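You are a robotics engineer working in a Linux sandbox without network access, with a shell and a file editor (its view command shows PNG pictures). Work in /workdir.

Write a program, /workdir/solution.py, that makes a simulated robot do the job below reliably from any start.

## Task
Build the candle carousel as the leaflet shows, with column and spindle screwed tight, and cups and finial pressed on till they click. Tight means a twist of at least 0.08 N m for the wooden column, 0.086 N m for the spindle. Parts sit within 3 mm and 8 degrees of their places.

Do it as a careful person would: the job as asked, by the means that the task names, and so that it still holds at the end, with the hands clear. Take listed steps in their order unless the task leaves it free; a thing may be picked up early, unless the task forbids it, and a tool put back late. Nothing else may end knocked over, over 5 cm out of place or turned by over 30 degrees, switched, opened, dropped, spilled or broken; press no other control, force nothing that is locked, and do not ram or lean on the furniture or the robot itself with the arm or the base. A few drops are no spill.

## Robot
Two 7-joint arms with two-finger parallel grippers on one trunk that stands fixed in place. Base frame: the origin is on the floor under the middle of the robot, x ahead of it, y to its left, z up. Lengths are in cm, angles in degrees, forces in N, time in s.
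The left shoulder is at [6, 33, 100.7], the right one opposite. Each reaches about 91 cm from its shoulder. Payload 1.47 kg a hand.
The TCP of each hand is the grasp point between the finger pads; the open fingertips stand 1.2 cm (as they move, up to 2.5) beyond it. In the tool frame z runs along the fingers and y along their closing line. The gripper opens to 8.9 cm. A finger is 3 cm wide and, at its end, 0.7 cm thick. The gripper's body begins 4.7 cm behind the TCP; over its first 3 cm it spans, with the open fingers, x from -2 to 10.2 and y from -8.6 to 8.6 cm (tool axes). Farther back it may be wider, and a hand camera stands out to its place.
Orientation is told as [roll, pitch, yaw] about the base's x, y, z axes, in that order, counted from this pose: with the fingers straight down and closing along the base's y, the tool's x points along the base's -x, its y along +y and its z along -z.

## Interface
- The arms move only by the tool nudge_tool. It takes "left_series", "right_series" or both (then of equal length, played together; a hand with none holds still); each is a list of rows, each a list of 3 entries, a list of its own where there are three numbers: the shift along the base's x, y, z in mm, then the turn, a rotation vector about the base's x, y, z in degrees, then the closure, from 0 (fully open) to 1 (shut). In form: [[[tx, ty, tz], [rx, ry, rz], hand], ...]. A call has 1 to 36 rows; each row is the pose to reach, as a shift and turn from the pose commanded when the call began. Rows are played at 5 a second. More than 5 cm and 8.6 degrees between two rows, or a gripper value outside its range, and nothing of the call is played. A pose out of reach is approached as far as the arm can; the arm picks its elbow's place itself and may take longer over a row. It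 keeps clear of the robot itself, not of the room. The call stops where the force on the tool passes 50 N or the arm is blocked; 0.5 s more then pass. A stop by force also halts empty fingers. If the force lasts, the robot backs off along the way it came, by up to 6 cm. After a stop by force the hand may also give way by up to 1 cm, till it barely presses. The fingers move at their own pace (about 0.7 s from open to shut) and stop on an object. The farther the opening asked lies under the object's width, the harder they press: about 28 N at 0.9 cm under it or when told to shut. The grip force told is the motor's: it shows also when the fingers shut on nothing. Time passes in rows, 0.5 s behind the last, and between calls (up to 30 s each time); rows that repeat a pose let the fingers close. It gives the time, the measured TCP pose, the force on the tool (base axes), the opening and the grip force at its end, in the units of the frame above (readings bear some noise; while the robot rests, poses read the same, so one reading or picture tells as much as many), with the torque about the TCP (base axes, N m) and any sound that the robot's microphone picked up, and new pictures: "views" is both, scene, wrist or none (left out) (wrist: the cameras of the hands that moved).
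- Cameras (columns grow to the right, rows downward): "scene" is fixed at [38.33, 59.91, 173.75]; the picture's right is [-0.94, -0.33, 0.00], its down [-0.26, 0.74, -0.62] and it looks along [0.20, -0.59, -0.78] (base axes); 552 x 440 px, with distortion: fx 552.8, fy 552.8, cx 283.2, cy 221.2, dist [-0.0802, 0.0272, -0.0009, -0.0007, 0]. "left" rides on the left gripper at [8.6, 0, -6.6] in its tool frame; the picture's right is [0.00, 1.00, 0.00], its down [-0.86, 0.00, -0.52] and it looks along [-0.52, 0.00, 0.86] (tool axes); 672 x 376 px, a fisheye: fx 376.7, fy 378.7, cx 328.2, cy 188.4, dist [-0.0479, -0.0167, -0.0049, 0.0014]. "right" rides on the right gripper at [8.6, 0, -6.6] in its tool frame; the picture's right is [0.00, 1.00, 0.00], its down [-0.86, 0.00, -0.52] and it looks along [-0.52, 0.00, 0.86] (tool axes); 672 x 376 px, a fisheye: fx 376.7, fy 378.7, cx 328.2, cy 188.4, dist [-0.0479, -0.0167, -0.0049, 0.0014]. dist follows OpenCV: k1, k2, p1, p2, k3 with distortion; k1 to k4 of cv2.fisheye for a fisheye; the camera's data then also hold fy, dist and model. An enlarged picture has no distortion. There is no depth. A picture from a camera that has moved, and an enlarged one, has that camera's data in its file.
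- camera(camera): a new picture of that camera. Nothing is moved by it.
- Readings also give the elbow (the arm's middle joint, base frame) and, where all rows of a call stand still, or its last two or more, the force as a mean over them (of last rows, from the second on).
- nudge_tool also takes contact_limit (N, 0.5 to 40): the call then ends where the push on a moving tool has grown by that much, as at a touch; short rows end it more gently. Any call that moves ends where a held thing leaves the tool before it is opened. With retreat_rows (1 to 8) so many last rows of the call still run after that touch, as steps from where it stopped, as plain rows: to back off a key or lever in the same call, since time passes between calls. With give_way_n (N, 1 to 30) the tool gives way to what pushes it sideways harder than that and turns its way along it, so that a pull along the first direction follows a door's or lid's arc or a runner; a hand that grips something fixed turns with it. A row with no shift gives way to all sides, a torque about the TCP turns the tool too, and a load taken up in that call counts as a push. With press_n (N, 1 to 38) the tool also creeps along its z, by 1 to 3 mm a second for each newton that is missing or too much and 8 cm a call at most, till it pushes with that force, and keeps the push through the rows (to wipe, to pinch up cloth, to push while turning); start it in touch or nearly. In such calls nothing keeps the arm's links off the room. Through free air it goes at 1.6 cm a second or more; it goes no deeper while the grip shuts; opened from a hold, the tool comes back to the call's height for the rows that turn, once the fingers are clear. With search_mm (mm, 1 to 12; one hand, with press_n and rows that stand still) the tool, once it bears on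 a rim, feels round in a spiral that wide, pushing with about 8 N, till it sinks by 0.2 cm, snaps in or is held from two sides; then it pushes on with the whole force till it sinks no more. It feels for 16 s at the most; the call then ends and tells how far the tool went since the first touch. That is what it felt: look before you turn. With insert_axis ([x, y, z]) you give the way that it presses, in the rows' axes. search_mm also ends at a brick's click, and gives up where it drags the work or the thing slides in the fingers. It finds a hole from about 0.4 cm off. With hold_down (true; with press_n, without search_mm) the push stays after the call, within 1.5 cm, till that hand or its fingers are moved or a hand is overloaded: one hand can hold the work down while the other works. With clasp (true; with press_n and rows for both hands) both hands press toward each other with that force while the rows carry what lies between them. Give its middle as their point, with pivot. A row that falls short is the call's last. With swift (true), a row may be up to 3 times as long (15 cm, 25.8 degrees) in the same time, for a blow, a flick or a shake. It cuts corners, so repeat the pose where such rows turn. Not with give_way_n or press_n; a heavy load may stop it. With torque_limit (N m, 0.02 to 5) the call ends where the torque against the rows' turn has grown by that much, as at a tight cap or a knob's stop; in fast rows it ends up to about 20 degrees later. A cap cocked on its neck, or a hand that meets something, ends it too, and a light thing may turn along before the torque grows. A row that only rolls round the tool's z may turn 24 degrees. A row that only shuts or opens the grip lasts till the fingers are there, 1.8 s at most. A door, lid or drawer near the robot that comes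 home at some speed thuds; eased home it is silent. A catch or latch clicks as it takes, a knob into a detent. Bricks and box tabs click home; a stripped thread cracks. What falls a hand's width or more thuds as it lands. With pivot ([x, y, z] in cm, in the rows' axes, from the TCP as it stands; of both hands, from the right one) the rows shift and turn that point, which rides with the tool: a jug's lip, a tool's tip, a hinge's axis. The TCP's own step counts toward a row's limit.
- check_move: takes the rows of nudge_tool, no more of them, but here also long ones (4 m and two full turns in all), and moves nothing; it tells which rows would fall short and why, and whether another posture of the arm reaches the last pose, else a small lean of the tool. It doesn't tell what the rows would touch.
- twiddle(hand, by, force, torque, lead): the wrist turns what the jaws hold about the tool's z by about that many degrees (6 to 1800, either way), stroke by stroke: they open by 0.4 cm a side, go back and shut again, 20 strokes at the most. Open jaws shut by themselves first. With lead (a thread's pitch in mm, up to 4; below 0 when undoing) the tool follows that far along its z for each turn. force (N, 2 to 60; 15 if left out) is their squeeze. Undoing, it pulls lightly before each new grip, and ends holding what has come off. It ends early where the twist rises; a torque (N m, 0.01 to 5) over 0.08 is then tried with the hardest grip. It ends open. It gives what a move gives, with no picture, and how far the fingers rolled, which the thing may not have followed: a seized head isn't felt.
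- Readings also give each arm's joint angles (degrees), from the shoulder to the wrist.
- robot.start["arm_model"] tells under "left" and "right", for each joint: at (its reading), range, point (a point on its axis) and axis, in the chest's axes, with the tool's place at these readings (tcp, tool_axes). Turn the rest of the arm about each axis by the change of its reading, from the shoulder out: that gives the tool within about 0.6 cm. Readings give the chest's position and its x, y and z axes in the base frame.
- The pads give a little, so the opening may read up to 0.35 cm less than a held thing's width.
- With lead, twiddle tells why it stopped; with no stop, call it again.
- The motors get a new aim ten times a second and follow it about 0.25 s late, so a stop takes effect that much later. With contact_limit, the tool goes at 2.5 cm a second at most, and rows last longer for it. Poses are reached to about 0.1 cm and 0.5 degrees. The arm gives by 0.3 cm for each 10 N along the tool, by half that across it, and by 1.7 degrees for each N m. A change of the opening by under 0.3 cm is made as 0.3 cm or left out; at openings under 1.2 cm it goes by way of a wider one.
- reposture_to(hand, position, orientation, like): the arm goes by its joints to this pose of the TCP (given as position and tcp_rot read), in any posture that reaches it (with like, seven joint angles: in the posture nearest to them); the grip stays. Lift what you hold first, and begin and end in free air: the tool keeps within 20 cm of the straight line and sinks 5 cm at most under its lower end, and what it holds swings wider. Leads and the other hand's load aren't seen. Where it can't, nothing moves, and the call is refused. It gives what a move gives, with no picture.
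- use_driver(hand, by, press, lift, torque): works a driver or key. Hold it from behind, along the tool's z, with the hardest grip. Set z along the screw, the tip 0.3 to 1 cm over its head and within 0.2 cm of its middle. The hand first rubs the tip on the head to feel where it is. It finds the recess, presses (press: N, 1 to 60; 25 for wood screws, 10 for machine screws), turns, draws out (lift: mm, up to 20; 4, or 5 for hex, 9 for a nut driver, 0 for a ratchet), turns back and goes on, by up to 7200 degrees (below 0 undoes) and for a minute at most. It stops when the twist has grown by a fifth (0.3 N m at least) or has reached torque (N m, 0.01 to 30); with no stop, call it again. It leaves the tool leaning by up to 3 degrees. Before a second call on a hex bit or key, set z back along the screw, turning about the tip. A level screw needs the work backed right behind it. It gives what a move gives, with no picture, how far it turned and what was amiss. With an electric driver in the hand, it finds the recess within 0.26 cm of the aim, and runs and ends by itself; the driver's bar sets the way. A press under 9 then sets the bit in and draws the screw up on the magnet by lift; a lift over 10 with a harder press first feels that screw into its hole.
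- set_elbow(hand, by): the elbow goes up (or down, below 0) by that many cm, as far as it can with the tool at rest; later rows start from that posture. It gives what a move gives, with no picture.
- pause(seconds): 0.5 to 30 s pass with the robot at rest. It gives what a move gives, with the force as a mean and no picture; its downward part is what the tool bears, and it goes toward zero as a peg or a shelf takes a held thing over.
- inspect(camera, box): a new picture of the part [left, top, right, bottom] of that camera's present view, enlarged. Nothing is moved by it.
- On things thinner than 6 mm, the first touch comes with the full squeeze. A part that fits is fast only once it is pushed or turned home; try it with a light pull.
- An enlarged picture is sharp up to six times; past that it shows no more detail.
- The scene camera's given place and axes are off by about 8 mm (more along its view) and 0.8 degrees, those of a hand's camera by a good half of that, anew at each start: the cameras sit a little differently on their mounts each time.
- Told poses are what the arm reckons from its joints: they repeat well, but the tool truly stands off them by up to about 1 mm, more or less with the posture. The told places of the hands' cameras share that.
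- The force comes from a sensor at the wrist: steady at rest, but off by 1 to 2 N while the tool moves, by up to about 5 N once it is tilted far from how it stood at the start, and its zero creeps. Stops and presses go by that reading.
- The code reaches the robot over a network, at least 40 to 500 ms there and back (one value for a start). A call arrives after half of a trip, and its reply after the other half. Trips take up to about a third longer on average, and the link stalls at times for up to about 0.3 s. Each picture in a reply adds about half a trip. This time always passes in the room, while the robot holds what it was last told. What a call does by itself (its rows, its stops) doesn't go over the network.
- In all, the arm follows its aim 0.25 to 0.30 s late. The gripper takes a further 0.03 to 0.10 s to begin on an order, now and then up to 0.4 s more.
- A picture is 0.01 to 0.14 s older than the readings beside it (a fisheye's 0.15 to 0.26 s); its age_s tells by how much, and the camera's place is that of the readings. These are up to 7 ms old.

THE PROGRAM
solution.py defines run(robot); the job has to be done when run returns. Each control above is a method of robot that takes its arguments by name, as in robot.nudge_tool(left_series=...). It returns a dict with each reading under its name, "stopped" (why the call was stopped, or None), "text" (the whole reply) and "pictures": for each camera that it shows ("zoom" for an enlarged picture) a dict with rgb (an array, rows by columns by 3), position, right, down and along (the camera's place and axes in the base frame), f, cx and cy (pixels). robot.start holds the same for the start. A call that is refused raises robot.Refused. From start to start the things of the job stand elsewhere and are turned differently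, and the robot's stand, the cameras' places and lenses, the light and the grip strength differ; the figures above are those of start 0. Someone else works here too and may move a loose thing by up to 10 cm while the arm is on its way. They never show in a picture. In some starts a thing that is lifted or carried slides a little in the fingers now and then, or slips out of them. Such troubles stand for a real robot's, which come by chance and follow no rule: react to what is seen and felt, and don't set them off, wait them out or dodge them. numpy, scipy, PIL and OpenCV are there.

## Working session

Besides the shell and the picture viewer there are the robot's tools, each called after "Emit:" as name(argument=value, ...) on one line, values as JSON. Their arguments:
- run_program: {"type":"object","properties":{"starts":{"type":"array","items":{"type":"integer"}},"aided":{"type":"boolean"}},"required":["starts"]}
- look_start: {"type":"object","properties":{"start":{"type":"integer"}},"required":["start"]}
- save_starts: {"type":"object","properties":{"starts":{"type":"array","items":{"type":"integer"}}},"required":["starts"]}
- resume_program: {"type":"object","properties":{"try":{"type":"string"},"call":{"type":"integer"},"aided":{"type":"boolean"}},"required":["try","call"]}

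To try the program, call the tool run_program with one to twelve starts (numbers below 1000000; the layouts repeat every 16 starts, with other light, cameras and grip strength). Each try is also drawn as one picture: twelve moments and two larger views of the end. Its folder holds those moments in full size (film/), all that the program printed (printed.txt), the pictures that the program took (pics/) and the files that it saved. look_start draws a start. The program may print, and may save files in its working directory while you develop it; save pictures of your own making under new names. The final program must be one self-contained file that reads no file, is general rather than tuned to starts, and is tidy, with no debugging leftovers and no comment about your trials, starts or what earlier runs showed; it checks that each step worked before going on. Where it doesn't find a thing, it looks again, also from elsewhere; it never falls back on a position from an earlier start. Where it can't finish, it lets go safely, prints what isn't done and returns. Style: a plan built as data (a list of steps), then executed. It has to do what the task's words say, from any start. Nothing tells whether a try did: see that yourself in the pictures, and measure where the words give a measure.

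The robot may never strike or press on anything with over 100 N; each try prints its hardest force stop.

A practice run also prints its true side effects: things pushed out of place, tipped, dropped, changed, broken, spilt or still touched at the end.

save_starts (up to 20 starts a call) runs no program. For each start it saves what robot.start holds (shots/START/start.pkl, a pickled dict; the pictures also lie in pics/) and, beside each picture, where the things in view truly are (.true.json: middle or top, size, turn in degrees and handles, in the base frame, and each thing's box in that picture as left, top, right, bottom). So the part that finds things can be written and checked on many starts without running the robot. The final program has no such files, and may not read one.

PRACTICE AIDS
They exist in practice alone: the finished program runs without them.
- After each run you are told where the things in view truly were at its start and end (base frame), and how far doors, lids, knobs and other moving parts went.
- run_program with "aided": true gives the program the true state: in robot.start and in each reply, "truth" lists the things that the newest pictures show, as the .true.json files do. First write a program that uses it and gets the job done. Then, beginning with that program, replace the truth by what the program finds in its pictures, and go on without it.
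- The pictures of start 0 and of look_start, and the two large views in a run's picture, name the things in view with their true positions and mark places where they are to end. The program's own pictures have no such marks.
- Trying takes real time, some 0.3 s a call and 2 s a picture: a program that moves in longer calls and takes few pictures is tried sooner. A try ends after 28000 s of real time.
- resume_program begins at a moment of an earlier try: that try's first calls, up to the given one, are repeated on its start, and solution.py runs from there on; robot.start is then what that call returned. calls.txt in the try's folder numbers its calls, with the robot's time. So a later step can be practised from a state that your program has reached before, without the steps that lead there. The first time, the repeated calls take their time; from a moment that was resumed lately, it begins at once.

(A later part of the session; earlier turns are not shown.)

View /workdir/runs/023_start24/film.png

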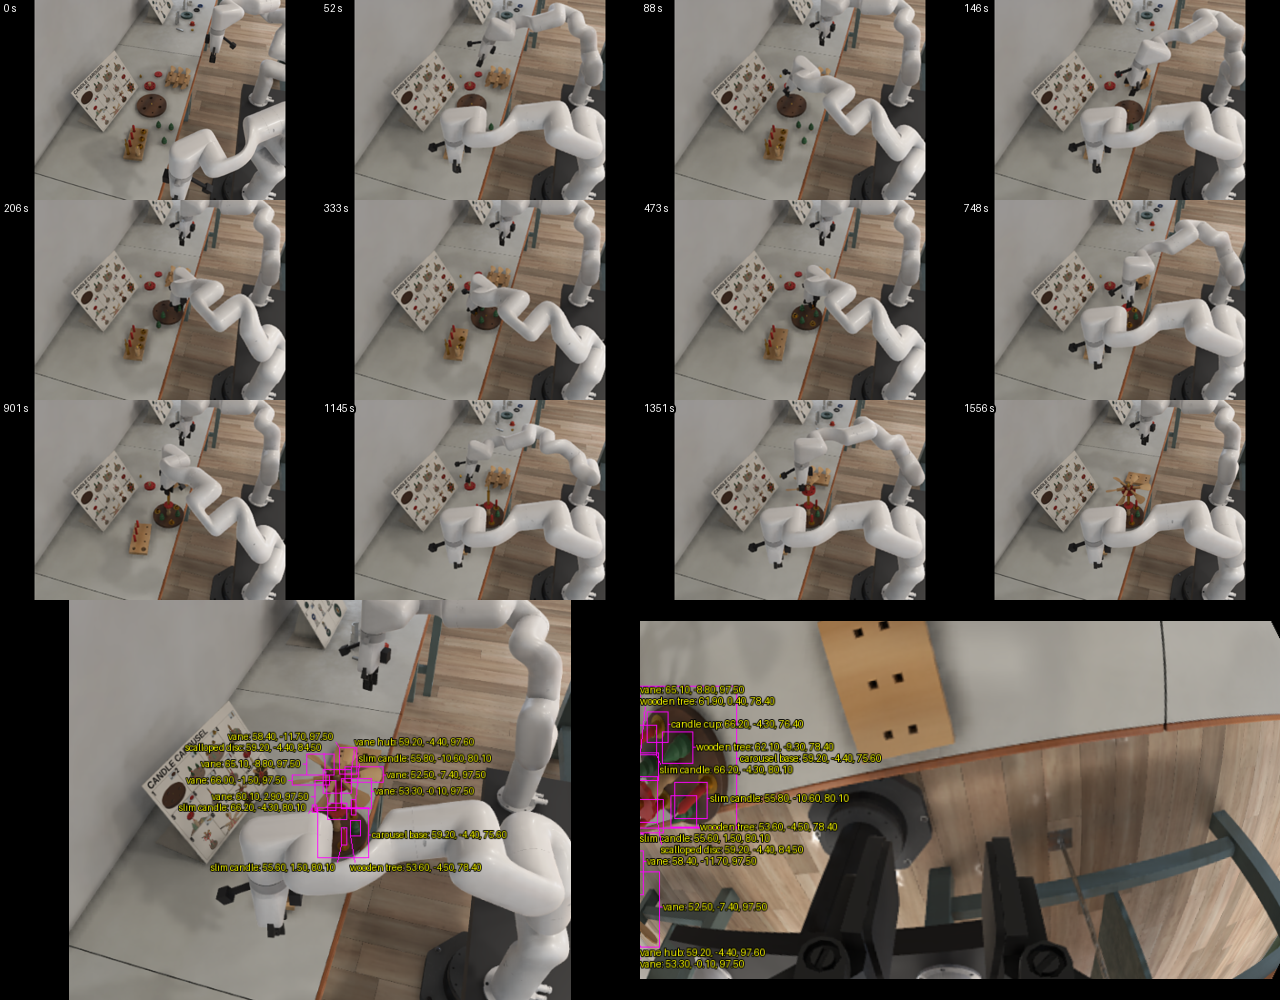

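```bash
cd /workdir; ./lg 023_start39 "step 27" 210 | head -75
```

```text
== step 27 finial call 389 real 1190 cpu 41
 plan finial 4.8 (345,0)
 #390 nudge right_s=36 t 1072.3 [73.24,-42.68,80.84] [0.0,0.4,164.7] F [-0.3,-0.1,0.0] T [0.02,-0.06,0.0] g 4.08 q [-1,52,-12,66,11,62,2]
 #391 nudge right_s=2 t 1073.4 [73.25,-42.67,80.85] [0.0,0.4,164.7] F [-0.2,-0.1,0.0] T [0.02,-0.05,0.0] g 4.08 q [-1,52,-12,66,11,62,2]
 fit184 v[101] finial [73.25 -42.56 73.71] d [-0.03 0.08 -0.29] [0. 0. -0.] q 0.80 seen 1.00 
 #393 nudge right_s=1 t 1074.6 [73.25,-42.67,80.46] [0.0,-0.1,165.2] F [-0.1,-0.6,0.3] T [0.1,-0.02,-0.01] g 2.89 q [-1,53,-12,65,10,63,2]
 #394 nudge right_s=8 contact=6 t 1076.9 [73.25,-42.62,76.53] [0.0,-0.1,165.2] F [-0.2,-0.1,-0.2] T [0.03,-0.06,0.0] g 2.89 q [-1,56,-11,66,11,59,2]
 #395 nudge right_s=2 t 1078.3 [73.25,-42.59,76.49] [0.0,-0.1,165.2] F [-0.3,0.3,0.5] T [0.06,-0.07,0.0] g 1.61 q [-1,56,-11,66,11,59,2]
 #396 nudge right_s=5 t 1080.0 [73.27,-42.62,79.03] [0.0,-0.1,165.2] F [-0.2,-0.4,-0.3] T [0.07,-0.06,-0.02] g 1.61 q [-1,54,-11,65,10,61,2]
 #397 nudge right_s=36 t 1088.0 [58.49,-3.84,104.81] [-0.2,-0.1,-156.9] F [-0.1,-0.3,-0.4] T [0.05,-0.03,-0.01] g 1.61 q [29,26,0,68,0,85,6]
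 #398 nudge right_s=5 t 1089.8 [58.51,-3.89,104.8] [-0.3,-0.1,-157.0] F [-0.1,-0.2,-0.4] T [0.04,-0.04,-0.01] g 1.61 q [29,26,0,68,0,85,6]
 fit185 v[102] finial [58.33 -3.92 101.94] d [-0.2 0.03 0.09] [0.1 1. -0.] q 0.89 seen 0.59 
 fit186 v[103,102] spindle [59.59 -3.42 84.98] d [0.03 -0.02 0.03] [-0. 0. -0.] q 0.84 seen 0.21 
 #401 nudge right_s=6 t 1092.6 [59.78,-3.38,104.95] [0.1,-0.8,-157.0] F [0.1,-0.1,-0.2] T [0.03,0.0,-0.01] g 1.61 q [29,31,0,60,0,89,6]
 #402 nudge right_s=1 t 1093.6 [59.79,-3.36,104.92] [0.3,-1.6,-157.0] F [-0.1,-0.1,-0.3] T [0.02,-0.02,0.0] g 1.61 q [29,32,0,59,0,91,6]
 #403 nudge right_s=17 contact=3 t 1097.1 [59.84,-3.36,102.82] [0.3,-1.4,-157.0] F [-0.1,-0.2,0.6] T [0.02,0.0,0.0] g 1.61 stopped in row 14 (right touch q [29,31,0,64,0,86,6]
 lo 0.67
 #404 nudge right_s=6 contact=4 t 1098.4 [59.85,-3.35,102.82] [0.3,-1.4,-157.0] F [-0.1,-0.3,0.5] T [0.02,0.0,0.0] g 1.61 stopped in row 3 (right touch q [29,31,0,64,0,86,6]
 lo 0.67
 fit187 v[104] finial [59.62 -3.4 99.98] d [0.01 -0. -0.01] [0.1 -0.1 -0.] q 0.89 seen 0.58 
 up 0.7
 #406 nudge right_s=10 press_n=6 search_=3 insert_=[0,0,-1] t 1106.0 [59.51,-3.38,102.08] [0.7,-0.7,-157.0] F [0.6,-0.8,1.0] T [-0.02,-0.03,-0.01] g 1.61 the right tool went since the first touch: [-0.34,-0.07,
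 fe -0.05
 #407 nudge right_s=3 t 1107.3 [59.57,-3.39,102.04] [0.0,-0.5,-157.0] F [-1.6,-1.7,6.5] T [0.01,-0.05,-0.01] g 1.61 q [29,29,0,68,0,83,6]
 #408 nudge right_s=3 t 1108.5 [59.55,-3.4,102.03] [0.2,-0.5,-157.0] F [-0.7,-0.9,11.0] T [0.02,-0.06,-0.02] g 1.61 q [29,29,0,69,0,83,6]
 #409 nudge right_s=3 t 1109.8 [59.6,-3.38,101.77] [0.0,-0.7,-157.0] F [-0.8,-1.0,13.7] T [0.03,-0.05,-0.01] g 1.61 q [29,29,0,69,0,83,6]
 #410 nudge right_s=3 t 1111.1 [59.59,-3.38,101.76] [0.2,-0.7,-157.0] F [-0.4,-0.7,19.9] T [0.05,-0.06,0.0] g 1.61 q [29,29,0,69,0,83,6]
 #411 nudge right_s=3 t 1112.3 [59.57,-3.37,101.75] [0.1,-0.5,-157.0] F [-0.2,-0.8,24.8] T [-0.02,-0.09,0.0] g 1.61 q [29,29,0,69,0,82,6]
 #412 nudge right_s=3 t 1113.6 [59.6,-3.39,101.75] [0.1,-0.7,-157.0] F [-0.2,-0.6,28.6] T [0.02,-0.03,0.0] g 1.61 q [29,30,0,69,0,83,6]
 #413 nudge right_s=3 t 1114.8 [59.6,-3.4,101.74] [0.1,-0.7,-157.0] F [-0.1,-0.3,29.2] T [0.02,-0.02,0.0] g 1.61 q [29,29,0,69,0,83,6]
 #414 nudge right_s=3 t 1116.1 [59.62,-3.39,101.74] [0.1,-0.8,-157.0] F [-1.1,-0.9,34.2] T [0.04,-0.03,-0.01] g 1.61 q [29,30,0,68,0,83,6]
 #415 nudge right_s=3 t 1117.4 [59.59,-3.38,101.74] [0.1,-0.8,-157.0] F [-0.2,-0.9,33.9] T [0.03,-0.04,-0.01] g 1.61 q [29,30,0,68,0,83,6]
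 #416 nudge right_s=3 t 1118.8 [59.55,-3.43,101.76] [0.1,-1.5,-157.0] F [2.2,1.0,19.9] T [0.11,-0.14,0.0] g 1.61 q [29,30,0,67,0,84,6]
 #417 nudge right_s=3 t 1120.0 [59.56,-3.41,101.78] [0.4,-2.3,-157.0] F [1.4,0.5,6.0] T [0.07,-0.05,-0.02] g 1.61 q [29,31,0,65,0,86,6]
 #418 nudge right_s=3 t 1121.3 [59.54,-3.5,101.8] [0.0,-1.4,-156.9] F [1.0,1.8,2.3] T [0.04,-0.04,0.0] g 1.61 q [28,30,0,68,0,84,6]
 pressed 34
 #419 nudge right_s=2 t 1122.5 [59.54,-3.56,101.72] [0.1,-1.4,-156.9] F [0.0,-0.1,-0.1] T [0.02,-0.03,-0.01] g 2.89 q [28,30,0,68,0,84,6]
 #420 nudge right_s=8 t 1124.8 [59.55,-3.53,105.7] [0.1,-1.4,-156.9] F [-0.1,-0.3,0.1] T [0.05,-0.04,-0.02] g 2.89 q [28,32,0,58,0,91,6]
 fit188 v[105] finial [59.42 -3.5 99.25] d [0.11 0.06 0.3] [0. -0. -0.] q 0.80 seen 1.00 
 fit189 v[105] spindle [59.53 -3.42 84.95] d [-0.05 -0. -0.03] [0. -0. 0.] q 0.91 seen 0.15 
 ck [0.12 -0.07 -0.01] 0.5 0.8
finial: the finial is not fast yet
 plan finial 4.78 (345,0)
 #422 nudge right_s=7 t 1127.7 [59.44,-3.54,106.01] [-0.2,-0.4,-157.0] F [-0.3,-0.1,-0.1] T [0.03,-0.06,-0.02] g 4.08 q [28,30,1,61,0,90,6]
 fit190 v[106] finial [59.44 -3.47 99.27] d [0.02 0.03 0.02] [-0. 0. 0.] q 0.81 seen 1.00 
 #424 nudge right_s=1 t 1129.0 [59.42,-3.55,106.1] [-0.2,-0.4,-157.0] F [-0.1,-0.1,-0.1] T [0.02,-0.04,0.0] g 2.89 q [28,30,1,60,0,90,6]
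 #425 nudge right_s=8 contact=6 t 1131.3 [59.51,-3.53,102.1] [-0.2,-0.4,-157.0] F [-0.2,0.1,0.0] T [-0.01,-0.05,-0.01] g 2.89 q [28,29,1,69,0,82,6]
 #426 nudge right_s=2 t 1132.7 [59.51,-3.52,102.1] [0.2,-0.6,-157.0] F [-0.3,0.1,0.3] T [0.0,-0.07,-0.01] g 1.61 q [28,29,1,69,0,83,6]
 #427 nudge right_s=3 t 1134.0 [59.48,-3.52,102.08] [-0.1,0.7,-157.0] F [-0.2,-0.2,6.1] T [0.01,-0.02,-0.01] g 1.61 q [28,27,1,72,0,80,6]
 #428 nudge right_s=3 t 1135.3 [59.51,-3.54,102.06] [-0.3,0.4,-157.0] F [-0.2,-0.1,11.3] T [0.03,-0.03,-0.02] g 1.61 q [28,28,1,71,0,81,6]
 #429 nudge right_s=3 t 1136.5 [59.53,-3.53,101.77] [-0.1,-0.1,-157.0] F [-0.2,-0.1,13.5] T [0.05,-0.02,-0.01] g 1.61 q [28,28,1,70,0,81,6]
 #430 nudge right_s=3 t 1137.8 [59.52,-3.51,101.76] [-0.1,0.3,-157.0] F [-0.8,-1.0,19.7] T [0.04,0.02,-0.01] g 1.61 q [28,28,1,71,0,81,6]
 #431 nudge right_s=3 t 1139.0 [59.49,-3.51,101.75] [0.1,0.7,-157.0] F [-0.4,-0.4,25.3] T [0.06,0.0,-0.01] g 1.61 q [28,28,1,72,0,80,6]
 #432 nudge right_s=3 t 1140.3 [59.52,-3.49,101.75] [0.1,0.1,-157.1] F [-0.8,-1.0,27.5] T [0.05,-0.01,0.0] g 1.61 q [28,28,1,71,0,81,6]
 #433 nudge right_s=3 t 1141.6 [59.53,-3.52,101.75] [0.0,0.3,-157.1] F [-0.9,-0.6,29.8] T [0.09,-0.01,-0.01] g 1.61 q [28,28,1,71,0,81,6]
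 #434 nudge right_s=3 t 1142.8 [59.52,-3.51,101.74] [0.0,0.2,-157.1] F [-0.7,-0.7,34.5] T [0.07,-0.03,-0.01] g 1.61 q [28,28,1,71,0,81,6]
 #435 nudge right_s=3 t 1144.1 [59.52,-3.51,101.74] [0.0,0.2,-157.1] F [-0.7,-0.8,34.5] T [0.08,-0.03,-0.02] g 1.61 q [28,28,1,71,0,81,6]
 #436 nudge right_s=3 t 1145.3 [59.5,-3.56,101.76] [-0.2,-1.0,-157.1] F [2.0,1.3,20.2] T [0.11,-0.12,-0.02] g 1.61 q [28,29,1,69,0,83,6]
 #437 nudge right_s=3 t 1146.6 [59.49,-3.54,101.77] [0.2,-1.4,-157.1] F [1.2,0.9,6.7] T [0.1,-0.08,-0.02] g 1.61 q [28,30,1,68,0,84,6]
 #438 nudge right_s=3 t 1147.8 [59.46,-3.55,101.79] [0.0,-0.4,-157.1] F [0.5,0.8,0.5] T [0.08,-0.04,-0.02] g 1.61 q [28,28,1,70,0,82,6]
 pressed 34
 #439 nudge right_s=2 t 1149.1 [59.47,-3.59,101.75] [0.0,-0.4,-157.1] F [0.0,0.0,-0.1] T [0.01,-0.02,-0.01] g 2.89 q [28,28,1,70,0,82,6]
 #440 nudge right_s=8 t 1151.4 [59.44,-3.58,105.72] [0.0,-0.4,-157.1] F [-0.1,-0.3,-0.3] T [0.06,-0.04,-0.02] g 2.89 q [28,30,1,62,0,89,6]
 fit191 v[107] finial [59.44 -3.51 99.26] d [-0. -0. 0.25] [0. 0.2 0.] q 0.84 seen 1.00 
 fit192 v[107] spindle [59.53 -3.43 84.95] d [-0. -0.01 -0.] [0. -0. 0.] q 0.90 seen 0.16 
 ck [0.11 -0.06 0.01] 0.6 0.84
finial: the finial is not fast yet
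 plan finial 4.77 (345,0)
 #442 nudge right_s=7 t 1154.3 [59.45,-3.49,106.04] [0.0,-0.4,-157.1] F [-0.1,-0.1,-0.3] T [0.05,-0.04,-0.02] g 4.08 q [28,30,1,60,0,90,6]
 fit193 v[108] finial [59.47 -3.46 99.3] d [0.03 0.04 0.04] [-0. 0.1 0.] q 0.88 seen 1.00 
 #444 nudge right_s=1 t 1155.6 [59.56,-3.62,106.01] [0.1,-1.1,-157.1] F [0.3,-0.1,-0.4] T [0.03,0.02,-0.01] g 2.89 q [28,31,1,59,0,91,6]
 #445 nudge right_s=8 contact=6 t 1157.9 [59.49,-3.59,102.01] [0.1,-1.1,-157.1] F [0.2,-0.1,-0.1] T [0.03,0.0,-0.02] g 2.89 q [28,29,1,68,0,84,6]
 #446 nudge right_s=2 t 1159.3 [59.48,-3.57,102.03] [0.1,-1.1,-157.1] F [-0.2,0.6,0.0] T [0.05,0.0,-0.01] g 1.61 q [28,29,1,68,0,84,6]
 #447 nudge right_s=3 t 1160.6 [59.46,-3.57,102.01] [0.0,0.7,-157.0] F [-1.3,0.1,6.1] T [0.08,0.05,-0.01] g 1.61 q [28,27,1,72,-1,80,6]
 #448 nudge right_s=3 t 1161.9 [59.47,-3.57,101.99] [-0.2,0.4,-157.1] F [-0.8,0.0,11.4] T [0.06,0.01,-0.01] g 1.61 q [28,28,1,71,0,81,6]
```

```bash
cd /workdir; grep -E "#40[3-7] " runs/023_start39/printed.txt | cut -c1-700; grep -E "^ *40[3-7]\b" runs/023_start39/calls.txt | cut -c1-300; grep -c "heard" runs/023_start39/printed.txt; grep -h -o "heard[^q]*" runs/0*/printed.txt | sort | uniq -c | sort -rn | head; grep -h "search_=3" runs/0*/printed.txt | sed 's/.* g [0-9.]* //; s/q \[.*//; s/[-0-9.]\+/N/g' | sort | uniq -c | sort -rn | head
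```

```text
  #403 nudge right_s=17 contact=3 t 1097.1 [59.84, -3.36, 102.82] [0.3, -1.4, -157.0] F [-0.1, -0.2, 0.6] T [0.02, 0.0, 0.0] g 1.61 stopped in row 14 (right touch q [29, 31, 0, 64, 0, 86, 6]
  #404 nudge right_s=6 contact=4 t 1098.4 [59.85, -3.35, 102.82] [0.3, -1.4, -157.0] F [-0.1, -0.3, 0.5] T [0.02, 0.0, 0.0] g 1.61 stopped in row 3 (right touch q [29, 31, 0, 64, 0, 86, 6]
  #406 nudge right_s=10 press_n=6 search_=3 insert_=[0, 0, -1] t 1106.0 [59.51, -3.38, 102.08] [0.7, -0.7, -157.0] F [0.6, -0.8, 1.0] T [-0.02, -0.03, -0.01] g 1.61 the right tool went since the first touch: [-0.34, -0.07, -0.76] stopped in row 10 (right hand): it sank and bears again, or is held from two sides; the commanded pose is now the measured one q [29, 29, 0, 68, -1, 83, 6]
  #407 nudge right_s=3 t 1107.3 [59.57, -3.39, 102.04] [0.0, -0.5, -157.0] F [-1.6, -1.7, 6.5] T [0.01, -0.05, -0.01] g 1.61 q [29, 29, 0, 68, 0, 83, 6]
403 1097.1 s nudge_tool
404 1098.4 s nudge_tool
405 1098.6 s inspect
406 1106.0 s nudge_tool
407 1107.3 s nudge_tool
3
     98 heard: snap 
      9 heard: snap stopped in row 10 (left hand): it sank and bears again, or is held from two sides; the commanded pose is now the measured one 
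      3 heard: snap
      2 heard: snap stops so far: 1, the hardest at 50 N 
      2 heard: snap stops so far: 1 
      1 heard: thud']
      1 heard: thud', 'stopped in row 11 (right hand): the held thing left the tool; the commanded pose is now the measured one']
      1 heard: thud 
      1 heard: snap stops so far: 1, the hardest at 50 N stopped in row 3 (left hand): the force on the tool passed its limit at 50 N (the readings are from after the stop); the commanded pose is now the measured one 
      1 heard: snap stopped in row 10 (right hand): it sank and bears again, or is held from two sides; the commanded pose is now the measured one 
    100 the left tool went since the first touch: [N, N, N] stopped in row N (left hand): it sank and bears again, or is held from two sides; the commanded pose is now the measured one 
     64 the left tool went since the first touch: [N, N, N] 
     61 the right tool went since the first touch: [N, N, N] stopped in row N (right hand): it sank and bears again, or is held from two sides; the commanded pose is now the measured one 
     14 the right tool went since the first touch: [N, N, N] 
```

```bash
cd /workdir; ./sm '019*' '023*' | grep -E "finial|####" | cut -c1-230
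```

```text
##### 019_start16
27 finial #417: 2.39 (0,35) lo 0.2 <snap> pressed 17 ck [0.01 0.01 0.11] 1.0 0.9
##### 019_start18
27 finial #394: 4.8 (345,0) finial: the finial did not come between the fingers 4.8 (345,0) lo 0.66 lo 0.66 up 0.66 fe -0.12 pressed 34 ck [0.18 0. -0.04] 0.6 0.89 finial: the finial is not fast yet 4.8 (345,0) <snap> pressed 17 c
##### 019_start19
12 cup 2 #152: 4.05 (315,10) lo 1.02 lo 0.97 up 0.96 fe 0.53 pressed 34 ck [0.43 0.28 0.55] 4.5 0.96 cup 2: the cup does not sit right 4.8 (315,0) <snap> pressed 21 ck [0.43 0.26 0.05] 1.1 0.93 cup 2: the cup does not sit right 4.
##### 019_start20
27 finial #412: 3.66 (0,20) lo 0.53 <snap> pressed 21 ck [-0.01 -0.01 0.04] 1.6 0.85
##### 019_start21
27 finial #411: 4.0 (345,20) lo 0.53 <snap> pressed 21 ck [0.07 0.01 -0.] 1.3 0.87
##### 019_start22
27 finial #406: 4.13 (315,15) lo 0.65 lo 0.64 up 0.69 fe 0.02 <snap> pressed 21 ck [0.07 -0.02 -0.05] 0.8 0.88
##### 019_start23
12 cup 2 #118: 3.85 (315,10) LEFT cup 2: the cup has slipped out of the left hand cup 2: not found: cup cup 2: not found: cup cup 2: not found: cup cup 2: not found: cup Not done: cup 2,cup 3,column,disc,spindle,candle 1,candle 2,
##### 019_start25
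27 finial #437: 4.58 (330,5) lo 0.72 lo 0.72 up 0.72 fe -0.05 <snap> pressed 17 ck [-0.01 -0.01 0.02] 0.3 0.76
##### 019_start26
27 finial #403: 4.4 (345,10) lo 0.68 lo 0.68 up 0.68 fe -0.03 <snap> pressed 21 ck [0.09 0.01 -0.06] 0.9 0.89
##### 019_start27
27 finial #432: 4.1 (315,15) lo 0.57 <snap> pressed 17 ck [0.03 -0.05 -0.03] 1.0 0.9
##### 019_start28
27 finial #400: 2.41 (0,30) lo 0.34 <snap> pressed 17 ck [-0.02 0. 0.17] 0.7 0.87
##### 019_start29
27 finial #414: 4.35 (315,10) lo 0.65 lo 0.65 up 0.65 fe -0.01 <snap> pressed 21 ck [0.03 -0.04 -0.01] 0.9 0.89
##### 023_start15
27 finial #446: 3.44 (0,20) lo 0.61 lo 0.64 up 0.64 fe 0.06 <snap> pressed 17 ck [0.03 0. 0.05] 1.4 0.87
##### 023_start17
27 finial #406: 4.0 (345,20) lo 0.66 lo 0.6 up 0.63 fe 0.03 <snap> pressed 21 ck [0.06 -0.01 0.04] 1.4 0.87
##### 023_start24
27 finial #467: 2.6 (0,30) lo 0.27 <snap> pressed 17 ck [0.04 0.04 0.1] 0.9 0.86
##### 023_start30
27 finial #424: 4.8 (345,0) finial: the finial did not come between the fingers search [] search [] search [(77.4,-45.8,75.2,11,0.75)] closer [(77.4,-45.9,75.2,5,0.65)] -inf False -inf False tumble ('right',5,np.float64(5.12049164
##### 023_start35
27 finial #441: 4.8 (345,0) lo 0.73 lo 0.73 up 0.76 fe -0.03 pressed 34 ck [0.06 -0.09 0.08] 1.3 0.83 finial: the finial is not fast yet 4.65 (345,5) <snap> pressed 17 ck [0.05 -0.04 -0.01] 1.2 0.87
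##### 023_start39
27 finial #389: 4.8 (345,0) lo 0.67 lo 0.67 up 0.7 fe -0.05 pressed 34 ck [0.12 -0.07 -0.01] 0.5 0.8 finial: the finial is not fast yet 4.78 (345,0) pressed 34 ck [0.11 -0.06 0.01] 0.6 0.84 finial: the finial is not fast yet 4.77 
```

```bash
cd /workdir; ./lg 023_start30 "step 27" 200 | head -62 | cut -c1-200; ./lg 019_start18 "step 27" 200 | head -12
```

```text
== step 27 finial call 424 real 1328 cpu 45
 plan finial 4.8 (345,0)
 #425 nudge right_s=36 t 1207.3 [69.09,-43.85,80.79] [0.3,0.0,164.8] F [0.1,0.3,-0.2] T [-0.07,0.0,0.02] g 4.09 q [-6,43,-6,82,4,56,3]
 #426 nudge right_s=2 t 1208.4 [69.09,-43.85,80.8] [0.3,0.0,164.8] F [0.3,0.2,0.0] T [-0.05,0.02,0.01] g 4.09 q [-6,43,-6,82,4,56,3]
 fit196 v[110] finial [68.91 -43.89 73.8] d [-0.1 -0.06 -0.2] [0. 0. 0.] q 0.90 seen 1.00 
 #428 nudge right_s=1 t 1210.2 [68.89,-44.01,80.61] [-0.1,0.1,165.5] F [0.5,0.4,0.1] T [-0.07,0.06,0.01] g 2.87 q [-6,43,-5,82,5,55,2]
 #429 nudge right_s=8 contact=6 t 1212.6 [68.93,-44.0,76.71] [-0.1,0.2,165.4] F [-0.8,0.6,2.6] T [-0.1,-0.02,-0.01] g 2.87 q [-6,46,-5,83,5,51,2]
 #430 nudge right_s=2 t 1214.1 [68.84,-43.98,76.67] [-0.1,0.2,165.4] F [-0.1,-0.1,1.5] T [-0.09,0.04,0.0] g 0.0 q [-6,46,-5,83,5,50,2]
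 #431 nudge right_s=2 t 1215.6 [68.98,-43.97,76.7] [0.0,0.3,165.4] F [0.9,1.4,2.1] T [-0.09,0.01,0.03] g 2.87 q [-6,46,-5,83,5,50,2]
 #432 nudge right_s=6 t 1217.5 [68.87,-43.95,80.6] [0.0,0.0,165.4] F [0.6,0.3,0.0] T [-0.06,0.08,0.02] g 2.87 q [-6,43,-5,82,4,55,2]
finial: the finial did not come between the fingers
 #433 nudge right_s=21 t 1222.9 [66.6,-49.34,100.7] [-0.2,19.8,164.9] F [0.2,0.4,0.1] T [-0.07,0.01,-0.03] g 8.88 q [-8,15,-8,98,3,47,-2]
 #435 nudge right_s=15 t 1226.9 [66.52,-37.77,100.69] [0.1,20.2,175.6] F [0.4,0.7,0.1] T [-0.11,0.03,-0.03] g 8.88 q [-2,11,-3,104,1,45,0]
 search []
 #437 nudge right_s=15 t 1231.5 [76.49,-43.54,100.72] [0.1,19.8,171.4] F [0.5,0.7,0.1] T [-0.1,0.07,-0.04] g 8.88 q [-6,34,-4,70,3,56,-1]
 search []
 #439 nudge right_s=22 t 1237.4 [66.73,-62.89,100.71] [-0.3,20.1,154.0] F [0.1,1.0,0.4] T [-0.14,0.02,-0.04] g 8.88 q [-18,25,-11,84,7,51,-4]
 search [(77.4,-45.8,75.2,11,0.75)]
 #441 nudge right_s=21 t 1244.4 [75.67,-47.13,90.21] [-7.6,2.9,99.7] F [0.4,0.6,-0.1] T [-0.1,0.03,-0.02] g 8.88 q [-3,48,-16,60,13,65,63]
 #443 nudge right_s=26 t 1250.7 [76.16,-44.13,90.18] [7.6,2.7,-120.3] F [0.6,0.6,0.1] T [-0.1,0.08,-0.01] g 8.88 q [-13,48,8,61,-6,64,-66]
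 closer [(77.4,-45.9,75.2,5,0.65)]
 plan finial -inf False
 plan finial -inf False
 tumble ('right',5,np.float64(5.1204916481614795),10,10,[62,-49],0)
 #445 nudge right_s=20 t 1257.5 [77.22,-45.59,80.98] [-0.2,9.9,135.0] F [0.3,0.5,-0.1] T [-0.09,0.03,-0.01] g 4.09 q [-1,57,-13,61,6,55,34]
 fit210 v[117] finial [77.32 -45.75 73.77] d [-0.11 -0.02 0.02] [-0.6 0.3 0.] q 0.54 seen 1.00 
 #447 nudge right_s=1 t 1258.9 [77.08,-45.67,80.96] [0.9,10.4,135.1] F [0.5,0.3,0.0] T [-0.05,0.04,-0.01] g 2.87 q [0,57,-14,61,6,56,35]
 #448 nudge right_s=8 contact=6 t 1261.2 [77.11,-45.64,77.04] [0.9,10.4,135.1] F [0.4,0.8,0.4] T [-0.11,0.04,-0.01] g 2.87 q [0,60,-14,61,6,52,35]
 #449 nudge right_s=2 t 1262.7 [77.15,-45.61,77.04] [0.7,10.4,135.1] F [1.3,1.8,2.5] T [-0.06,0.03,-0.02] g 1.58 q [-1,60,-14,61,6,52,35]
 #450 nudge right_s=17 t 1266.8 [61.72,-48.93,79.81] [0.2,10.1,164.2] F [0.7,0.1,-0.3] T [-0.02,0.08,-0.02] g 1.58 q [-11,28,-5,112,5,30,-3]
 #451 nudge right_s=21 contact=2.5 t 1270.9 [61.66,-49.01,76.98] [0.2,10.1,164.2] F [0.7,0.4,0.6] T [-0.09,0.06,0.0] g 1.58 stopped in row 17 (right touch q [-11,31,-5,113,5,26,-4]
 #452 nudge right_s=2 t 1272.2 [61.66,-49.01,76.98] [0.2,10.1,164.2] F [0.5,0.5,0.2] T [-0.09,0.07,-0.01] g 2.87 q [-11,31,-5,113,5,26,-4]
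 #453 nudge right_s=8 t 1274.5 [61.66,-48.93,80.95] [0.1,10.1,164.2] F [0.7,0.5,0.2] T [-0.09,0.09,-0.02] g 2.87 q [-11,26,-6,112,4,31,-3]
 #454 nudge right_s=21 t 1279.9 [59.73,-54.29,100.74] [-0.2,19.7,158.5] F [0.3,0.8,0.3] T [-0.12,0.05,-0.04] g 8.88 q [-13,6,-10,110,2,44,-1]
 #456 nudge right_s=15 t 1283.9 [59.55,-42.69,100.66] [-0.1,20.2,169.7] F [0.3,0.6,0.4] T [-0.09,0.05,-0.03] g 8.88 q [-6,-1,-4,118,0,42,0]
 search []
 #458 nudge right_s=15 t 1288.5 [69.61,-48.61,100.71] [-0.1,20.0,166.2] F [0.3,0.5,0.3] T [-0.08,0.04,-0.03] g 8.88 q [-9,21,-5,90,3,49,-2]
 search [(62.0,-49.0,75.2,5,0.77),(62.0,-49.0,75.1,5,0.77)]
 #460 nudge right_s=17 t 1293.4 [62.18,-50.66,90.34] [-0.1,0.2,94.4] F [0.5,0.6,0.3] T [-0.09,0.06,0.0] g 8.88 q [-3,27,-17,93,8,61,63]
 #462 nudge right_s=26 t 1299.6 [63.04,-47.77,90.34] [0.2,0.0,-126.2] F [0.5,0.4,0.0] T [-0.07,0.06,0.01] g 8.88 q [-19,26,6,93,-3,61,-66]
 closer [(62.0,-49.0,75.3,1,0.71)]
 plan finial 4.78 (345,0)
 #464 nudge right_s=16 t 1304.7 [61.98,-49.16,80.66] [-1.1,0.1,165.3] F [0.7,0.6,0.2] T [-0.12,0.1,0.01] g 4.09 q [-12,32,-6,100,6,48,-6]
 fit217 v[123] finial [61.88 -49.04 73.75] d [-0.12 -0.02 -0.12] [-0.6 0.7 0.] q 0.88 seen 1.00 
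 #466 nudge right_s=1 t 1306.6 [61.91,-49.05,80.56] [-0.5,0.1,164.8] F [0.5,0.6,0.2] T [-0.1,0.04,0.01] g 2.87 q [-11,32,-6,100,5,48,-4]
 #467 nudge right_s=8 contact=6 t 1309.0 [62.03,-49.09,76.7] [-0.4,0.2,164.7] F [-0.7,0.8,3.7] T [-0.15,0.06,-0.02] g 2.87 q [-11,37,-6,101,6,43,-4]
 #468 nudge right_s=2 t 1310.5 [61.98,-49.12,76.74] [-0.3,0.3,164.7] F [0.5,-0.5,2.6] T [-0.17,0.08,0.01] g 1.58 q [-11,36,-6,101,6,43,-4]
 #469 nudge right_s=5 t 1312.2 [61.95,-49.11,79.05] [-0.4,0.2,164.7] F [0.4,0.5,-0.3] T [-0.1,0.04,0.01] g 1.58 q [-11,34,-6,101,5,46,-4]
 #470 nudge right_s=36 t 1320.2 [58.8,-5.56,104.6] [-0.2,0.1,-152.0] F [0.5,0.7,-0.1] T [-0.12,0.04,0.01] g 1.55 q [19,25,12,71,-5,84,2]
 #471 nudge right_s=7 t 1322.3 [58.56,-3.06,104.95] [-0.3,0.2,-149.4] F [0.5,0.7,0.0] T [-0.12,0.05,0.0] g 1.55 q [21,28,13,67,-6,86,2]
 fit218 v[124] finial [58.36 -3.14 101.77] d [-0.23 0.05 0.4] [0.1 0.9 -0.] q 0.92 seen 0.76 
 fit219 v[125,124] spindle [59.59 -2.42 85.08] d [0.1 0. 0.03] [0. 0. -0.] q 0.71 seen 0.25 
 #474 nudge right_s=6 t 1325.3 [59.88,-2.27,105.36] [0.6,-0.9,-149.4] F [0.6,0.4,0.0] T [-0.08,0.07,0.0] g 1.55 q [23,34,12,56,-7,92,2]
 #475 nudge right_s=1 t 1326.2 [59.82,-2.27,105.35] [-0.1,-0.8,-148.8] F [0.3,0.3,-0.1] T [-0.06,0.03,0.01] g 1.55 q [23,34,12,56,-7,91,2]
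 #476 nudge right_s=17 contact=3 t 1329.7 [59.78,-2.22,103.22] [-0.1,-0.8,-148.9] F [0.5,0.2,0.8] T [-0.05,0.06,0.01] g 1.55 stopped in row 14 (right touch q [22,33,12,62,-7,87,2]
 lo 0.65
 #477 nudge right_s=6 contact=4 t 1331.1 [59.78,-2.24,103.22] [-0.1,-0.7,-148.8] F [0.2,0.8,0.8] T [-0.13,0.05,0.0] g 1.55 stopped in row 4 (right touch q [22,32,12,62,-7,87,2]
 lo 0.65
 fit220 v[126] finial [59.56 -2.34 100.07] d [0.02 -0. -0.01] [0.1 -0.1 -0.] q 0.87 seen 0.74 
 up 0.69
 #479 nudge right_s=10 press_n=6 search_=3 insert_=[0,0,-1] t 1337.8 [59.53,-2.42,102.43] [0.3,-0.6,-149.3] F [0.8,0.0,1.1] T [-0.1,0.04,0.01] g 1.55 the right tool went since the first touch: [-0.32,
 fe -0.12
== step 27 finial call 394 real 1207 cpu 32
 plan finial 4.8 (345,0)
 #395 nudge right_s=36 t 1122.6 [70.69,-46.68,80.88] [0.0,0.0,164.9] F [0.4,-0.5,-0.4] T [0.08,0.07,-0.03] g 4.09 q [-8,48,-5,73,4,59,1]
 #396 nudge right_s=5 t 1124.3 [70.66,-46.69,80.86] [0.0,0.0,164.9] F [0.2,-0.3,-0.5] T [0.06,0.05,-0.04] g 4.09 q [-8,48,-5,74,4,59,1]
 fit177 v[101] finial [70.69 -46.76 73.79] d [-0.1 -0.05 -0.21] [0. 0. 0.] q 0.89 seen 1.00 
 #398 nudge right_s=1 t 1126.0 [70.62,-46.71,80.58] [-0.3,-0.4,164.9] F [0.2,-0.3,-0.5] T [0.06,0.06,-0.04] g 2.87 q [-9,48,-5,73,5,59,1]
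 #399 nudge right_s=8 contact=6 t 1128.3 [70.65,-46.71,76.6] [-0.3,-0.4,164.9] F [0.3,-0.2,-0.3] T [0.04,0.08,-0.04] g 2.87 q [-9,52,-5,74,5,55,0]
 #400 nudge right_s=2 t 1129.6 [70.65,-46.72,76.59] [-0.3,-0.4,164.9] F [0.4,-0.2,-0.4] T [0.03,0.09,-0.03] g 0.0 q [-9,52,-5,74,5,55,0]
 #401 nudge right_s=2 t 1131.1 [70.65,-46.73,76.59] [-0.3,-0.4,164.9] F [0.1,-0.3,-0.3] T [0.01,0.04,-0.03] g 2.87 q [-9,52,-5,74,5,55,0]
 #402 nudge right_s=6 t 1133.0 [70.58,-46.69,80.58] [-0.3,-0.4,164.9] F [0.3,-0.2,-0.4] T [0.05,0.06,-0.04] g 2.87 q [-9,48,-5,73,5,59,1]
finial: the finial did not come between the fingers
 #403 nudge right_s=21 t 1138.3 [68.24,-51.06,100.71] [0.1,20.3,164.2] F [0.1,-0.7,-0.5] T [0.11,0.0,-0.01] g 8.89 q [-10,19,-7,93,3,48,-2]
```

```bash
cd /workdir; ./lg 023_start24 "step 14" 170 | sed '/step 17/,$d' | grep -E "fit|^[a-z]|step|detect"; echo; ./lg 023_start15 "step 25" 170 | sed '/step 26/,$d' | grep -E "fit|^[a-z]|step|detect|lo |fe |search"; echo;  ./lg 023_start30 "step 25" 170 | sed '/step 26/,$d' | grep -E "fit|^[a-z]|step|detect|lo |fe "; ./sm 023_start35 | grep cup; cat dev/sf.py dev/dbg.py
```

```text
== step 14 column call 186 real 554 cpu 19
 fit107 v[49] column [67.6 27.21 75.05] d [0.05 0.05 0.05] [-0. 0. -0.] q 0.87 seen 0.81 
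 fit108 v[50] column [58.6 -1.86 79.05] d [0.06 -0. -0.03] [-0.1 0.2 0.] q 0.87 seen 0.73 
 fit109 v[51,50] base [59.92 -2.58 74.05] d [-0.05 0.09 0.01] [-0. -0. 0.5] q 0.95 seen 0.39 TRUE dxy [0.12 0.02] z [74.0,77.2] yaw -76.0 tilt 0
 fit110 v[52] column [59.9 -2.48 76.12] d [0.03 -0.04 0.13] [0.2 0.3 0.] q 0.84 seen 1.00 
 fit111 v[52] base [59.2 -2.16 74.17] d [-0.72 0.42 0.12] [-0. 0. -3.5] q 0.38 seen 0.54 TRUE dxy [-0.6 0.34] z [74.0,77.2] yaw -86.0 tilt 0
 fit112 v[52] base [59.14 -2.15 74.12] d [-0.79 0.43 0.07] [-0. 0. -3.2] q 0.39 seen 0.53 TRUE dxy [-0.66 0.35] z [74.0,77.2] yaw -86.0 tilt 0
column: the base can't be made out
 detect base [59.87 -2.52 73.98] [0. 0.02 -0.01] 0.84 0.86 0.83 0.85
 fit115 v[55] column [59.92 -2.47 76.09] d [0.04 -0.05 0.03] [-0.1 -0. 0.] q 0.86 seen 1.00 
 fit116 v[56] column [59.93 -2.43 76.09] d [0.02 -0.06 0.05] [-0.2 0.2 0.] q 0.84 seen 1.00 
 fit117 v[56] base [59.92 -2.43 74.04] d [0.05 0.09 0.04] [-0. 0. -3.5] q 0.93 seen 0.50 TRUE dxy [0.02 -0.03] z [74.0,77.2] yaw -89.0 tilt 0
== step 15 disc call 222 real 739 cpu 22
 fit118 v[57] disc [76.21 -40.27 73.86] d [-0.05 0.05 -0.14] [0. -0. 0.4] q 0.87 seen 1.00 TRUE dxy [0.01 0.03] z [74.0,74.9] yaw -115.0 tilt 0
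 fit119 v[58] disc [57.47 -4.24 87.86] d [0.02 0.02 0.] [-0. -0. 0.] q 0.84 seen 0.97 TRUE dxy [-0.03 -0.14] z [88.0,88.9] yaw -39.0 tilt 0
 fit120 v[59,58] column [59.93 -2.46 76.05] d [0. -0.03 0.01] [0. 0. 0.] q 0.93 seen 1.00 
 fit121 v[60] disc [59.96 -2.44 85.78] d [0. 0. -0.01] [-0. 0.1 0.] q 0.86 seen 0.97 TRUE dxy [-0.04 -0.14] z [85.9,86.8] yaw -39.0 tilt 0
 fit122 v[61] disc [59.85 -2.45 83.92] d [0.01 -0.01 -0.] [0.6 -0.3 -0.2] q 0.89 seen 0.92 TRUE dxy [0.05 -0.05] z [84.0,84.9] yaw -39.0 tilt 0
 fit123 v[61] column [59.92 -2.48 76.02] d [-0.01 -0.02 -0.03] [0. 0. 0.] q 0.93 seen 0.33 
== step 16 spindle call 241 real 783 cpu 24
 fit124 v[62] spindle [72.79 27.95 74.69] d [-0.11 0.03 0.09] [-0. 0.2 0.] q 0.97 seen 0.87 
 fit125 v[63] spindle [60.06 -2.13 87.28] d [1.07 -0.06 0.63] [0.1 8.1 -0.] q 0.64 seen 0.52 
 fit126 v[64,63] column [60.19 -2.02 76.02] d [0.27 0.46 0.] [-0. 0. 0.9] q 0.11 seen 0.33 
 fit127 v[64,63] column [59.07 -4.29 75.99] d [-0.84 -1.81 -0.02] [0. -0. -1.6] q 0.15 seen 0.26 
spindle: the column can't be made out
 detect base [59.16 -4.86 73.96] [-0.01 0. 0.01] 0.82 0.72 0.76 0.7
 fit130 v[67] spindle [58.19 -6.81 86.29] d [-0.68 0.04 1.73] [-0.1 -4.7 0.] q 0.85 seen 0.61 
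 fit131 v[68,67] column [59.08 -4.82 75.96] d [-0.08 0.04 -0.04] [-0. 0. -14.4] q 0.79 seen 0.39 
 fit132 v[69] spindle [59.26 -4.46 84.99] d [0.02 -0.03 -0.03] [-1.2 -0. -0.] q 0.94 seen 1.00 
 fit133 v[69] column [59.22 -4.43 76.] d [0.14 0.39 0.03] [-0. -0. 2.8] q 0.85 seen 0.33 

== step 25 vane 5 call 392 real 1200 cpu 38
 fit182 v[102] vane [62.01 -38.93 75.07] d [-0.02 0.08 -0.03] [0.1 -0.2 -0.] q 0.91 seen 0.92 TRUE dxy [-0.08 0.11] z [75.1,78.0] yaw -94.0 tilt 0
 fit183 v[103] vane [58.43 -6.49 98.76] d [-0.16 -0.03 0.13] [0. -0.2 0.] q 0.87 seen 0.24 TRUE dxy [-0.15 -0.12] z [98.9,102.0] yaw -103.0 tilt 1
 fit184 v[104,103] hub [59.19 -3.66 95.65] d [0.02 -0.1 -0.03] [0. -0. 0.2] q 0.77 seen 0.17 TRUE dxy [-0.02 -0.05] z [95.9,99.4] yaw -43.0 tilt 1
 fit185 v[104,103] hub [59.19 -3.66 95.65] d [0. 0. 0.] [0.1 -0.1 -0.] q 0.78 seen 0.32 TRUE dxy [-0.02 -0.05] z [95.9,99.4] yaw -43.0 tilt 1
 lo 0.9
 lo 0.88
 fit186 v[105] vane [58.64 -6.07 97.15] d [0.28 0.01 -0.3] [0. 1. 0.] q 0.91 seen 0.25 TRUE dxy [-0.05 0.16] z [97.0,100.0] yaw -103.0 tilt 0
 #407 nudge right_s=10 press_n=6 search_=3 insert_=[0,0,-1] t 1088.6 [58.45,-7.06,100.01] [0.6,-0.1,-100.9] F [-1.8,-5.2,7.5] T [-0.05,0.08,0.02] g 1.2 the right tool wen
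 fe 0.42
vane 5: the vane did not go in
 fit187 v[106] vane [58.57 -6.29 98.84] d [0.05 0. -0.06] [0. 0.3 0.] q 0.56 seen 0.31 TRUE dxy [-0.1 0.16] z [98.7,101.8] yaw -103.0 tilt 1
 fit188 v[107,106] hub [59.11 -4.01 95.64] d [-0.08 -0.35 -0.] [0. -0. -2.2] q 0.20 seen 0.18 TRUE dxy [-0.1 -0.2] z [98.1,101.7] yaw -43.0 tilt 2
 fit189 v[107,106] hub [59.12 -4.01 95.64] d [0.01 -0.01 -0.01] [0.1 0.1 0.] q 0.16 seen 0.31 TRUE dxy [-0.08 -0.21] z [98.1,101.7] yaw -43.0 tilt 2
 fit190 v[107,106] hub [59.16 -3.72 95.66] d [-0.03 -0.06 0.01] [0. 0. 0.7] q 0.13 seen 0.17 TRUE dxy [-0.05 0.09] z [98.1,101.7] yaw -43.0 tilt 2
 fit191 v[107,106] hub [59.16 -3.72 95.66] d [-0. 0. 0.] [0. -0. -0.] q 0.13 seen 0.33 TRUE dxy [-0.05 0.09] z [98.1,101.7] yaw -43.0 tilt 2
vane 5: the hub can't be made out
 detect base [59.23 -3.64 73.84] [-0.03 -0.05 -0.04] 0.58 0.42 0.53 0.4
 fit196 v[110] vane [58.62 -6.44 99.08] d [-0.02 -0. 0.03] [0. -0.1 0.] q 0.88 seen 0.31 TRUE dxy [-0.04 0.23] z [98.9,102.1] yaw -103.0 tilt 1
 fit197 v[111,110] hub [59.22 -3.7 95.73] d [-0.01 -0.06 -0.12] [0. -0. 0.] q 0.76 seen 0.17 TRUE dxy [-0.09 0.01] z [95.8,99.4] yaw -42.0 tilt 1
 fit198 v[111,110] hub [59.22 -3.72 95.71] d [0. -0.01 -0.02] [-0.2 -0.1 0.] q 0.76 seen 0.33 TRUE dxy [-0.09 -0.] z [95.8,99.4] yaw -42.0 tilt 1
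 lo 1.34
 lo 1.34
 fit199 v[112] vane [58.68 -6.45 97.36] d [-0.01 0. 0.] [0. -0. 0.] q 0.85 seen 0.30 TRUE dxy [-0.04 0.2] z [97.2,100.4] yaw -103.0 tilt 1
 #427 nudge right_s=10 press_n=6 search_=3 insert_=[0,0,-1] t 1129.4 [58.48,-7.31,99.97] [0.5,-0.7,-102.5] F [0.0,0.0,0.4] T [0.04,0.03,0.01] g 1.2 the right tool went si
 fe 0.27
 fit200 v[113] vane [58.66 -6.23 96.24] d [-0.02 -0.06 -0.06] [3.1 -0.1 -0.2] q 0.93 seen 0.82 TRUE dxy [-0.09 0.04] z [95.8,99.2] yaw -103.0 tilt 3
 fit201 v[113] hub [59.22 -3.7 95.62] d [0. 0.01 -0.09] [0. 0. -0.] q 0.71 seen 0.24 TRUE dxy [-0.09 0.01] z [95.9,99.3] yaw -43.0 tilt 0
 fit202 v[113] hub [59.22 -3.7 95.62] d [-0. 0. -0.] [0.1 -0. -0.] q 0.86 seen 0.31 TRUE dxy [-0.09 0.01] z [95.9,99.3] yaw -43.0 tilt 0

== step 25 vane 5 call 384 real 1228 cpu 39
 fit178 v[99] vane [62.48 -29.3 75.17] d [0.08 0.08 0.07] [-0.3 0. -0.] q 0.93 seen 0.91 TRUE dxy [0.08 0.13] z [75.1,78.0] yaw -88.0 tilt 0
 fit179 v[100] vane [58.87 -5.51 98.96] d [-0.28 0.03 0.12] [-0. -0. 0.] q 0.86 seen 0.22 TRUE dxy [-0.06 -0.12] z [99.0,102.1] yaw -104.0 tilt 1
 fit180 v[101,100] hub [59.59 -2.46 95.83] d [0.01 0.04 -0.01] [0. 0. -0.1] q 0.78 seen 0.17 TRUE dxy [0.08 0.06] z [95.8,99.4] yaw -44.0 tilt 1
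 fit181 v[101,100] hub [59.59 -2.45 95.83] d [-0. 0. 0.] [-0. -0. 0.] q 0.78 seen 0.34 TRUE dxy [0.08 0.06] z [95.8,99.4] yaw -44.0 tilt 1
 lo 0.81
 lo 0.8
 fit182 v[102] vane [58.95 -5.11 97.04] d [0.13 0.01 -0.07] [0. 0. 0.] q 0.90 seen 0.14 TRUE dxy [-0.02 -0.01] z [97.1,100.1] yaw -104.0 tilt 1
vane 5: the vane can't be made out in the fingers
 fit183 v[103] vane [58.84 -5.15 99.02] d [0.03 0.01 -0.02] [-0. 0.1 0.] q 0.86 seen 0.22 TRUE dxy [-0.02 -0.06] z [99.1,102.1] yaw -104.0 tilt 1
 fit184 v[104,103] hub [59.55 -2.48 95.73] d [-0.04 -0.03 -0.1] [0. -0. 1.4] q 0.75 seen 0.16 TRUE dxy [0.04 0.04] z [95.9,99.3] yaw -43.0 tilt 0
 fit185 v[104,103] hub [59.55 -2.47 95.75] d [0.01 0.01 0.02] [0.2 0. -0.1] q 0.79 seen 0.32 TRUE dxy [0.04 0.04] z [95.9,99.3] yaw -43.0 tilt 0
 lo 0.88
 lo 0.03
 fit186 v[105] vane [58.89 -5.05 96.23] d [0.04 0.16 0.14] [3.1 -0.1 -1.8] q 0.88 seen 0.81 TRUE dxy [0.01 0.07] z [95.8,99.2] yaw -104.0 tilt 3
 fit187 v[105] hub [59.54 -2.46 95.74] d [-0.01 0.01 -0.01] [0. -0. -1.4] q 0.74 seen 0.23 TRUE dxy [0.04 0.05] z [95.9,99.3] yaw -44.0 tilt 0
 fit188 v[105] hub [59.55 -2.43 95.78] d [0. 0.03 0.04] [0.1 0. -0.] q 0.88 seen 0.32 TRUE dxy [0.04 0.08] z [95.9,99.3] yaw -44.0 tilt 0
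11 cup 1 #106: 3.4 (45,10) lo 0.98 lo 0.86 up 0.92 fe 0.42 pressed 34 ck [0.1 -0. 0.16] 2.8 0.94 cup 1: the cup is not fast yet 4.69 (45,0) <snap> pressed 12 ck [0.1 0. -0.04] 1.0 0.96
12 cup 2 #150: 4.05 (315,10) lo 0.99 lo 0.92 up 0.97 fe 0.57 pressed 34 ck [-0.02 0.03 0.49] 2.4 0.95 cup 2: the cup does not sit right 4.7 (315,0) <snap> pressed 21 ck [-0. 0. 0.06] 1.1 0.94
13 cup 3 #195: 3.56 (330,0) lo 0.79 lo 0.67 <snap> pressed 17 ck [0.05 0.08 -0.06] 1.0 0.94
# sf.py run k1 k2 ... : overlays of fits
from dbg import *
a=sys.argv[1:]; refit='-r' in a; a=[x for x in a if x!='-r']; ims=[]
for x in a:
    if not x.isdigit(): r=Run(x)
    else: ims.append(r.show(int(x),refit))
n=len(ims); tile(ims,2 if n<=4 else 3,s=1 if n<=4 else .75)
import glob,json,sys,os,time,pickle
import numpy as np, cv2
from PIL import Image
np.set_printoptions(precision=3,suppress=True,linewidth=170)
def build(extra=()):
    return ''.join(open(f).read() for f in sorted(glob.glob('/workdir/dev/src/*.py'))+list(extra))
open('/workdir/dev/sol.py','w').write(build())
sys.path.insert(0,'/workdir/dev')
import sol
from sol import *
def loadpic(path):
    d=json.load(open(path.replace('.png','.json'))); d['rgb']=np.array(Image.open(path).convert('RGB')); return d
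def overlay(v,bodies,screens=(),im=None,col=(0,255,255)):
    im=(255*(v.rgb/255.)**.75).astype(np.uint8) if im is None else im
    t=Trace(v,bodies,screens)
    for p,w in zip(t.pixels()[0],t.weights):
        cv2.circle(im,(int(p[0]*16),int(p[1]*16)),14,col if w>.5 else (255,0,255),-1,cv2.LINE_AA,4)
    return im
def tile(ims,cols,out='/workdir/pics/m.png',s=1):
    ims=[cv2.resize(i,None,fx=s,fy=s,interpolation=cv2.INTER_AREA) for i in ims]
    h=max(i.shape[0] for i in ims);w=max(i.shape[1] for i in ims)
    W=np.zeros((h*((len(ims)+cols-1)//cols),w*min(cols,len(ims)),3),np.uint8)
    for k,i in enumerate(ims): W[h*(k//cols):h*(k//cols)+i.shape[0],w*(k%cols):w*(k%cols)+i.shape[1]]=i
    Image.fromarray(W).save(out)
def desc(p): return np.r_[p[:3,3],Rotation.from_matrix(p[:3,:3]).as_euler('xyz',degrees=True)]
KINDS={k.name:k for k in list(vars(sol).values()) if isinstance(k,Kind)}
class Run:
    def __init__(s,name):
        s.dir=sorted(glob.glob('/workdir/runs/'+name))[-1]
        s.d=pickle.load(open(s.dir+'/dump.pkl','rb')); s.z=sorted(glob.glob(s.dir+'/pics/*_zoom.png'),key=lambda p:int(os.path.basename(p).split('_')[0]))
        s.z=s.z[-sum(isinstance(k,int) for k in s.d['truth']):]
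    def view(s,i,mount=np.eye(4),gap=8.9): return View(loadpic(s.z[i]),mount,gap)
    def get(s,k):
        f=s.d['fits'][k]
        return [s.view(*v) for v in f['views']],[(KINDS[n].shape,p) for n,p in f['bodies']],f['span'],[(KINDS[n].shape.solids,p) for n,p in f['screens'] if n],f['axes']
    def show(s,k,refit=False,span=None):
        views,bodies,sp,screens,axes=s.get(k)
        pose=s.d['fits'][k]['out'][0]
        if refit or span is not None:
            f=fit(views,bodies,sp if span is None else span,screens,axes); pose=f.pose; print(k,desc(pose),'q %.2f seen %.2f'%(f.quality,f.seen))
        b=[(sh,pose@inv(bodies[0][1])@p) for sh,p in bodies]
        im=overlay(views[0],b,screens); cv2.putText(im,str(k),(5,25),0,.8,(255,255,0),2); return im
```

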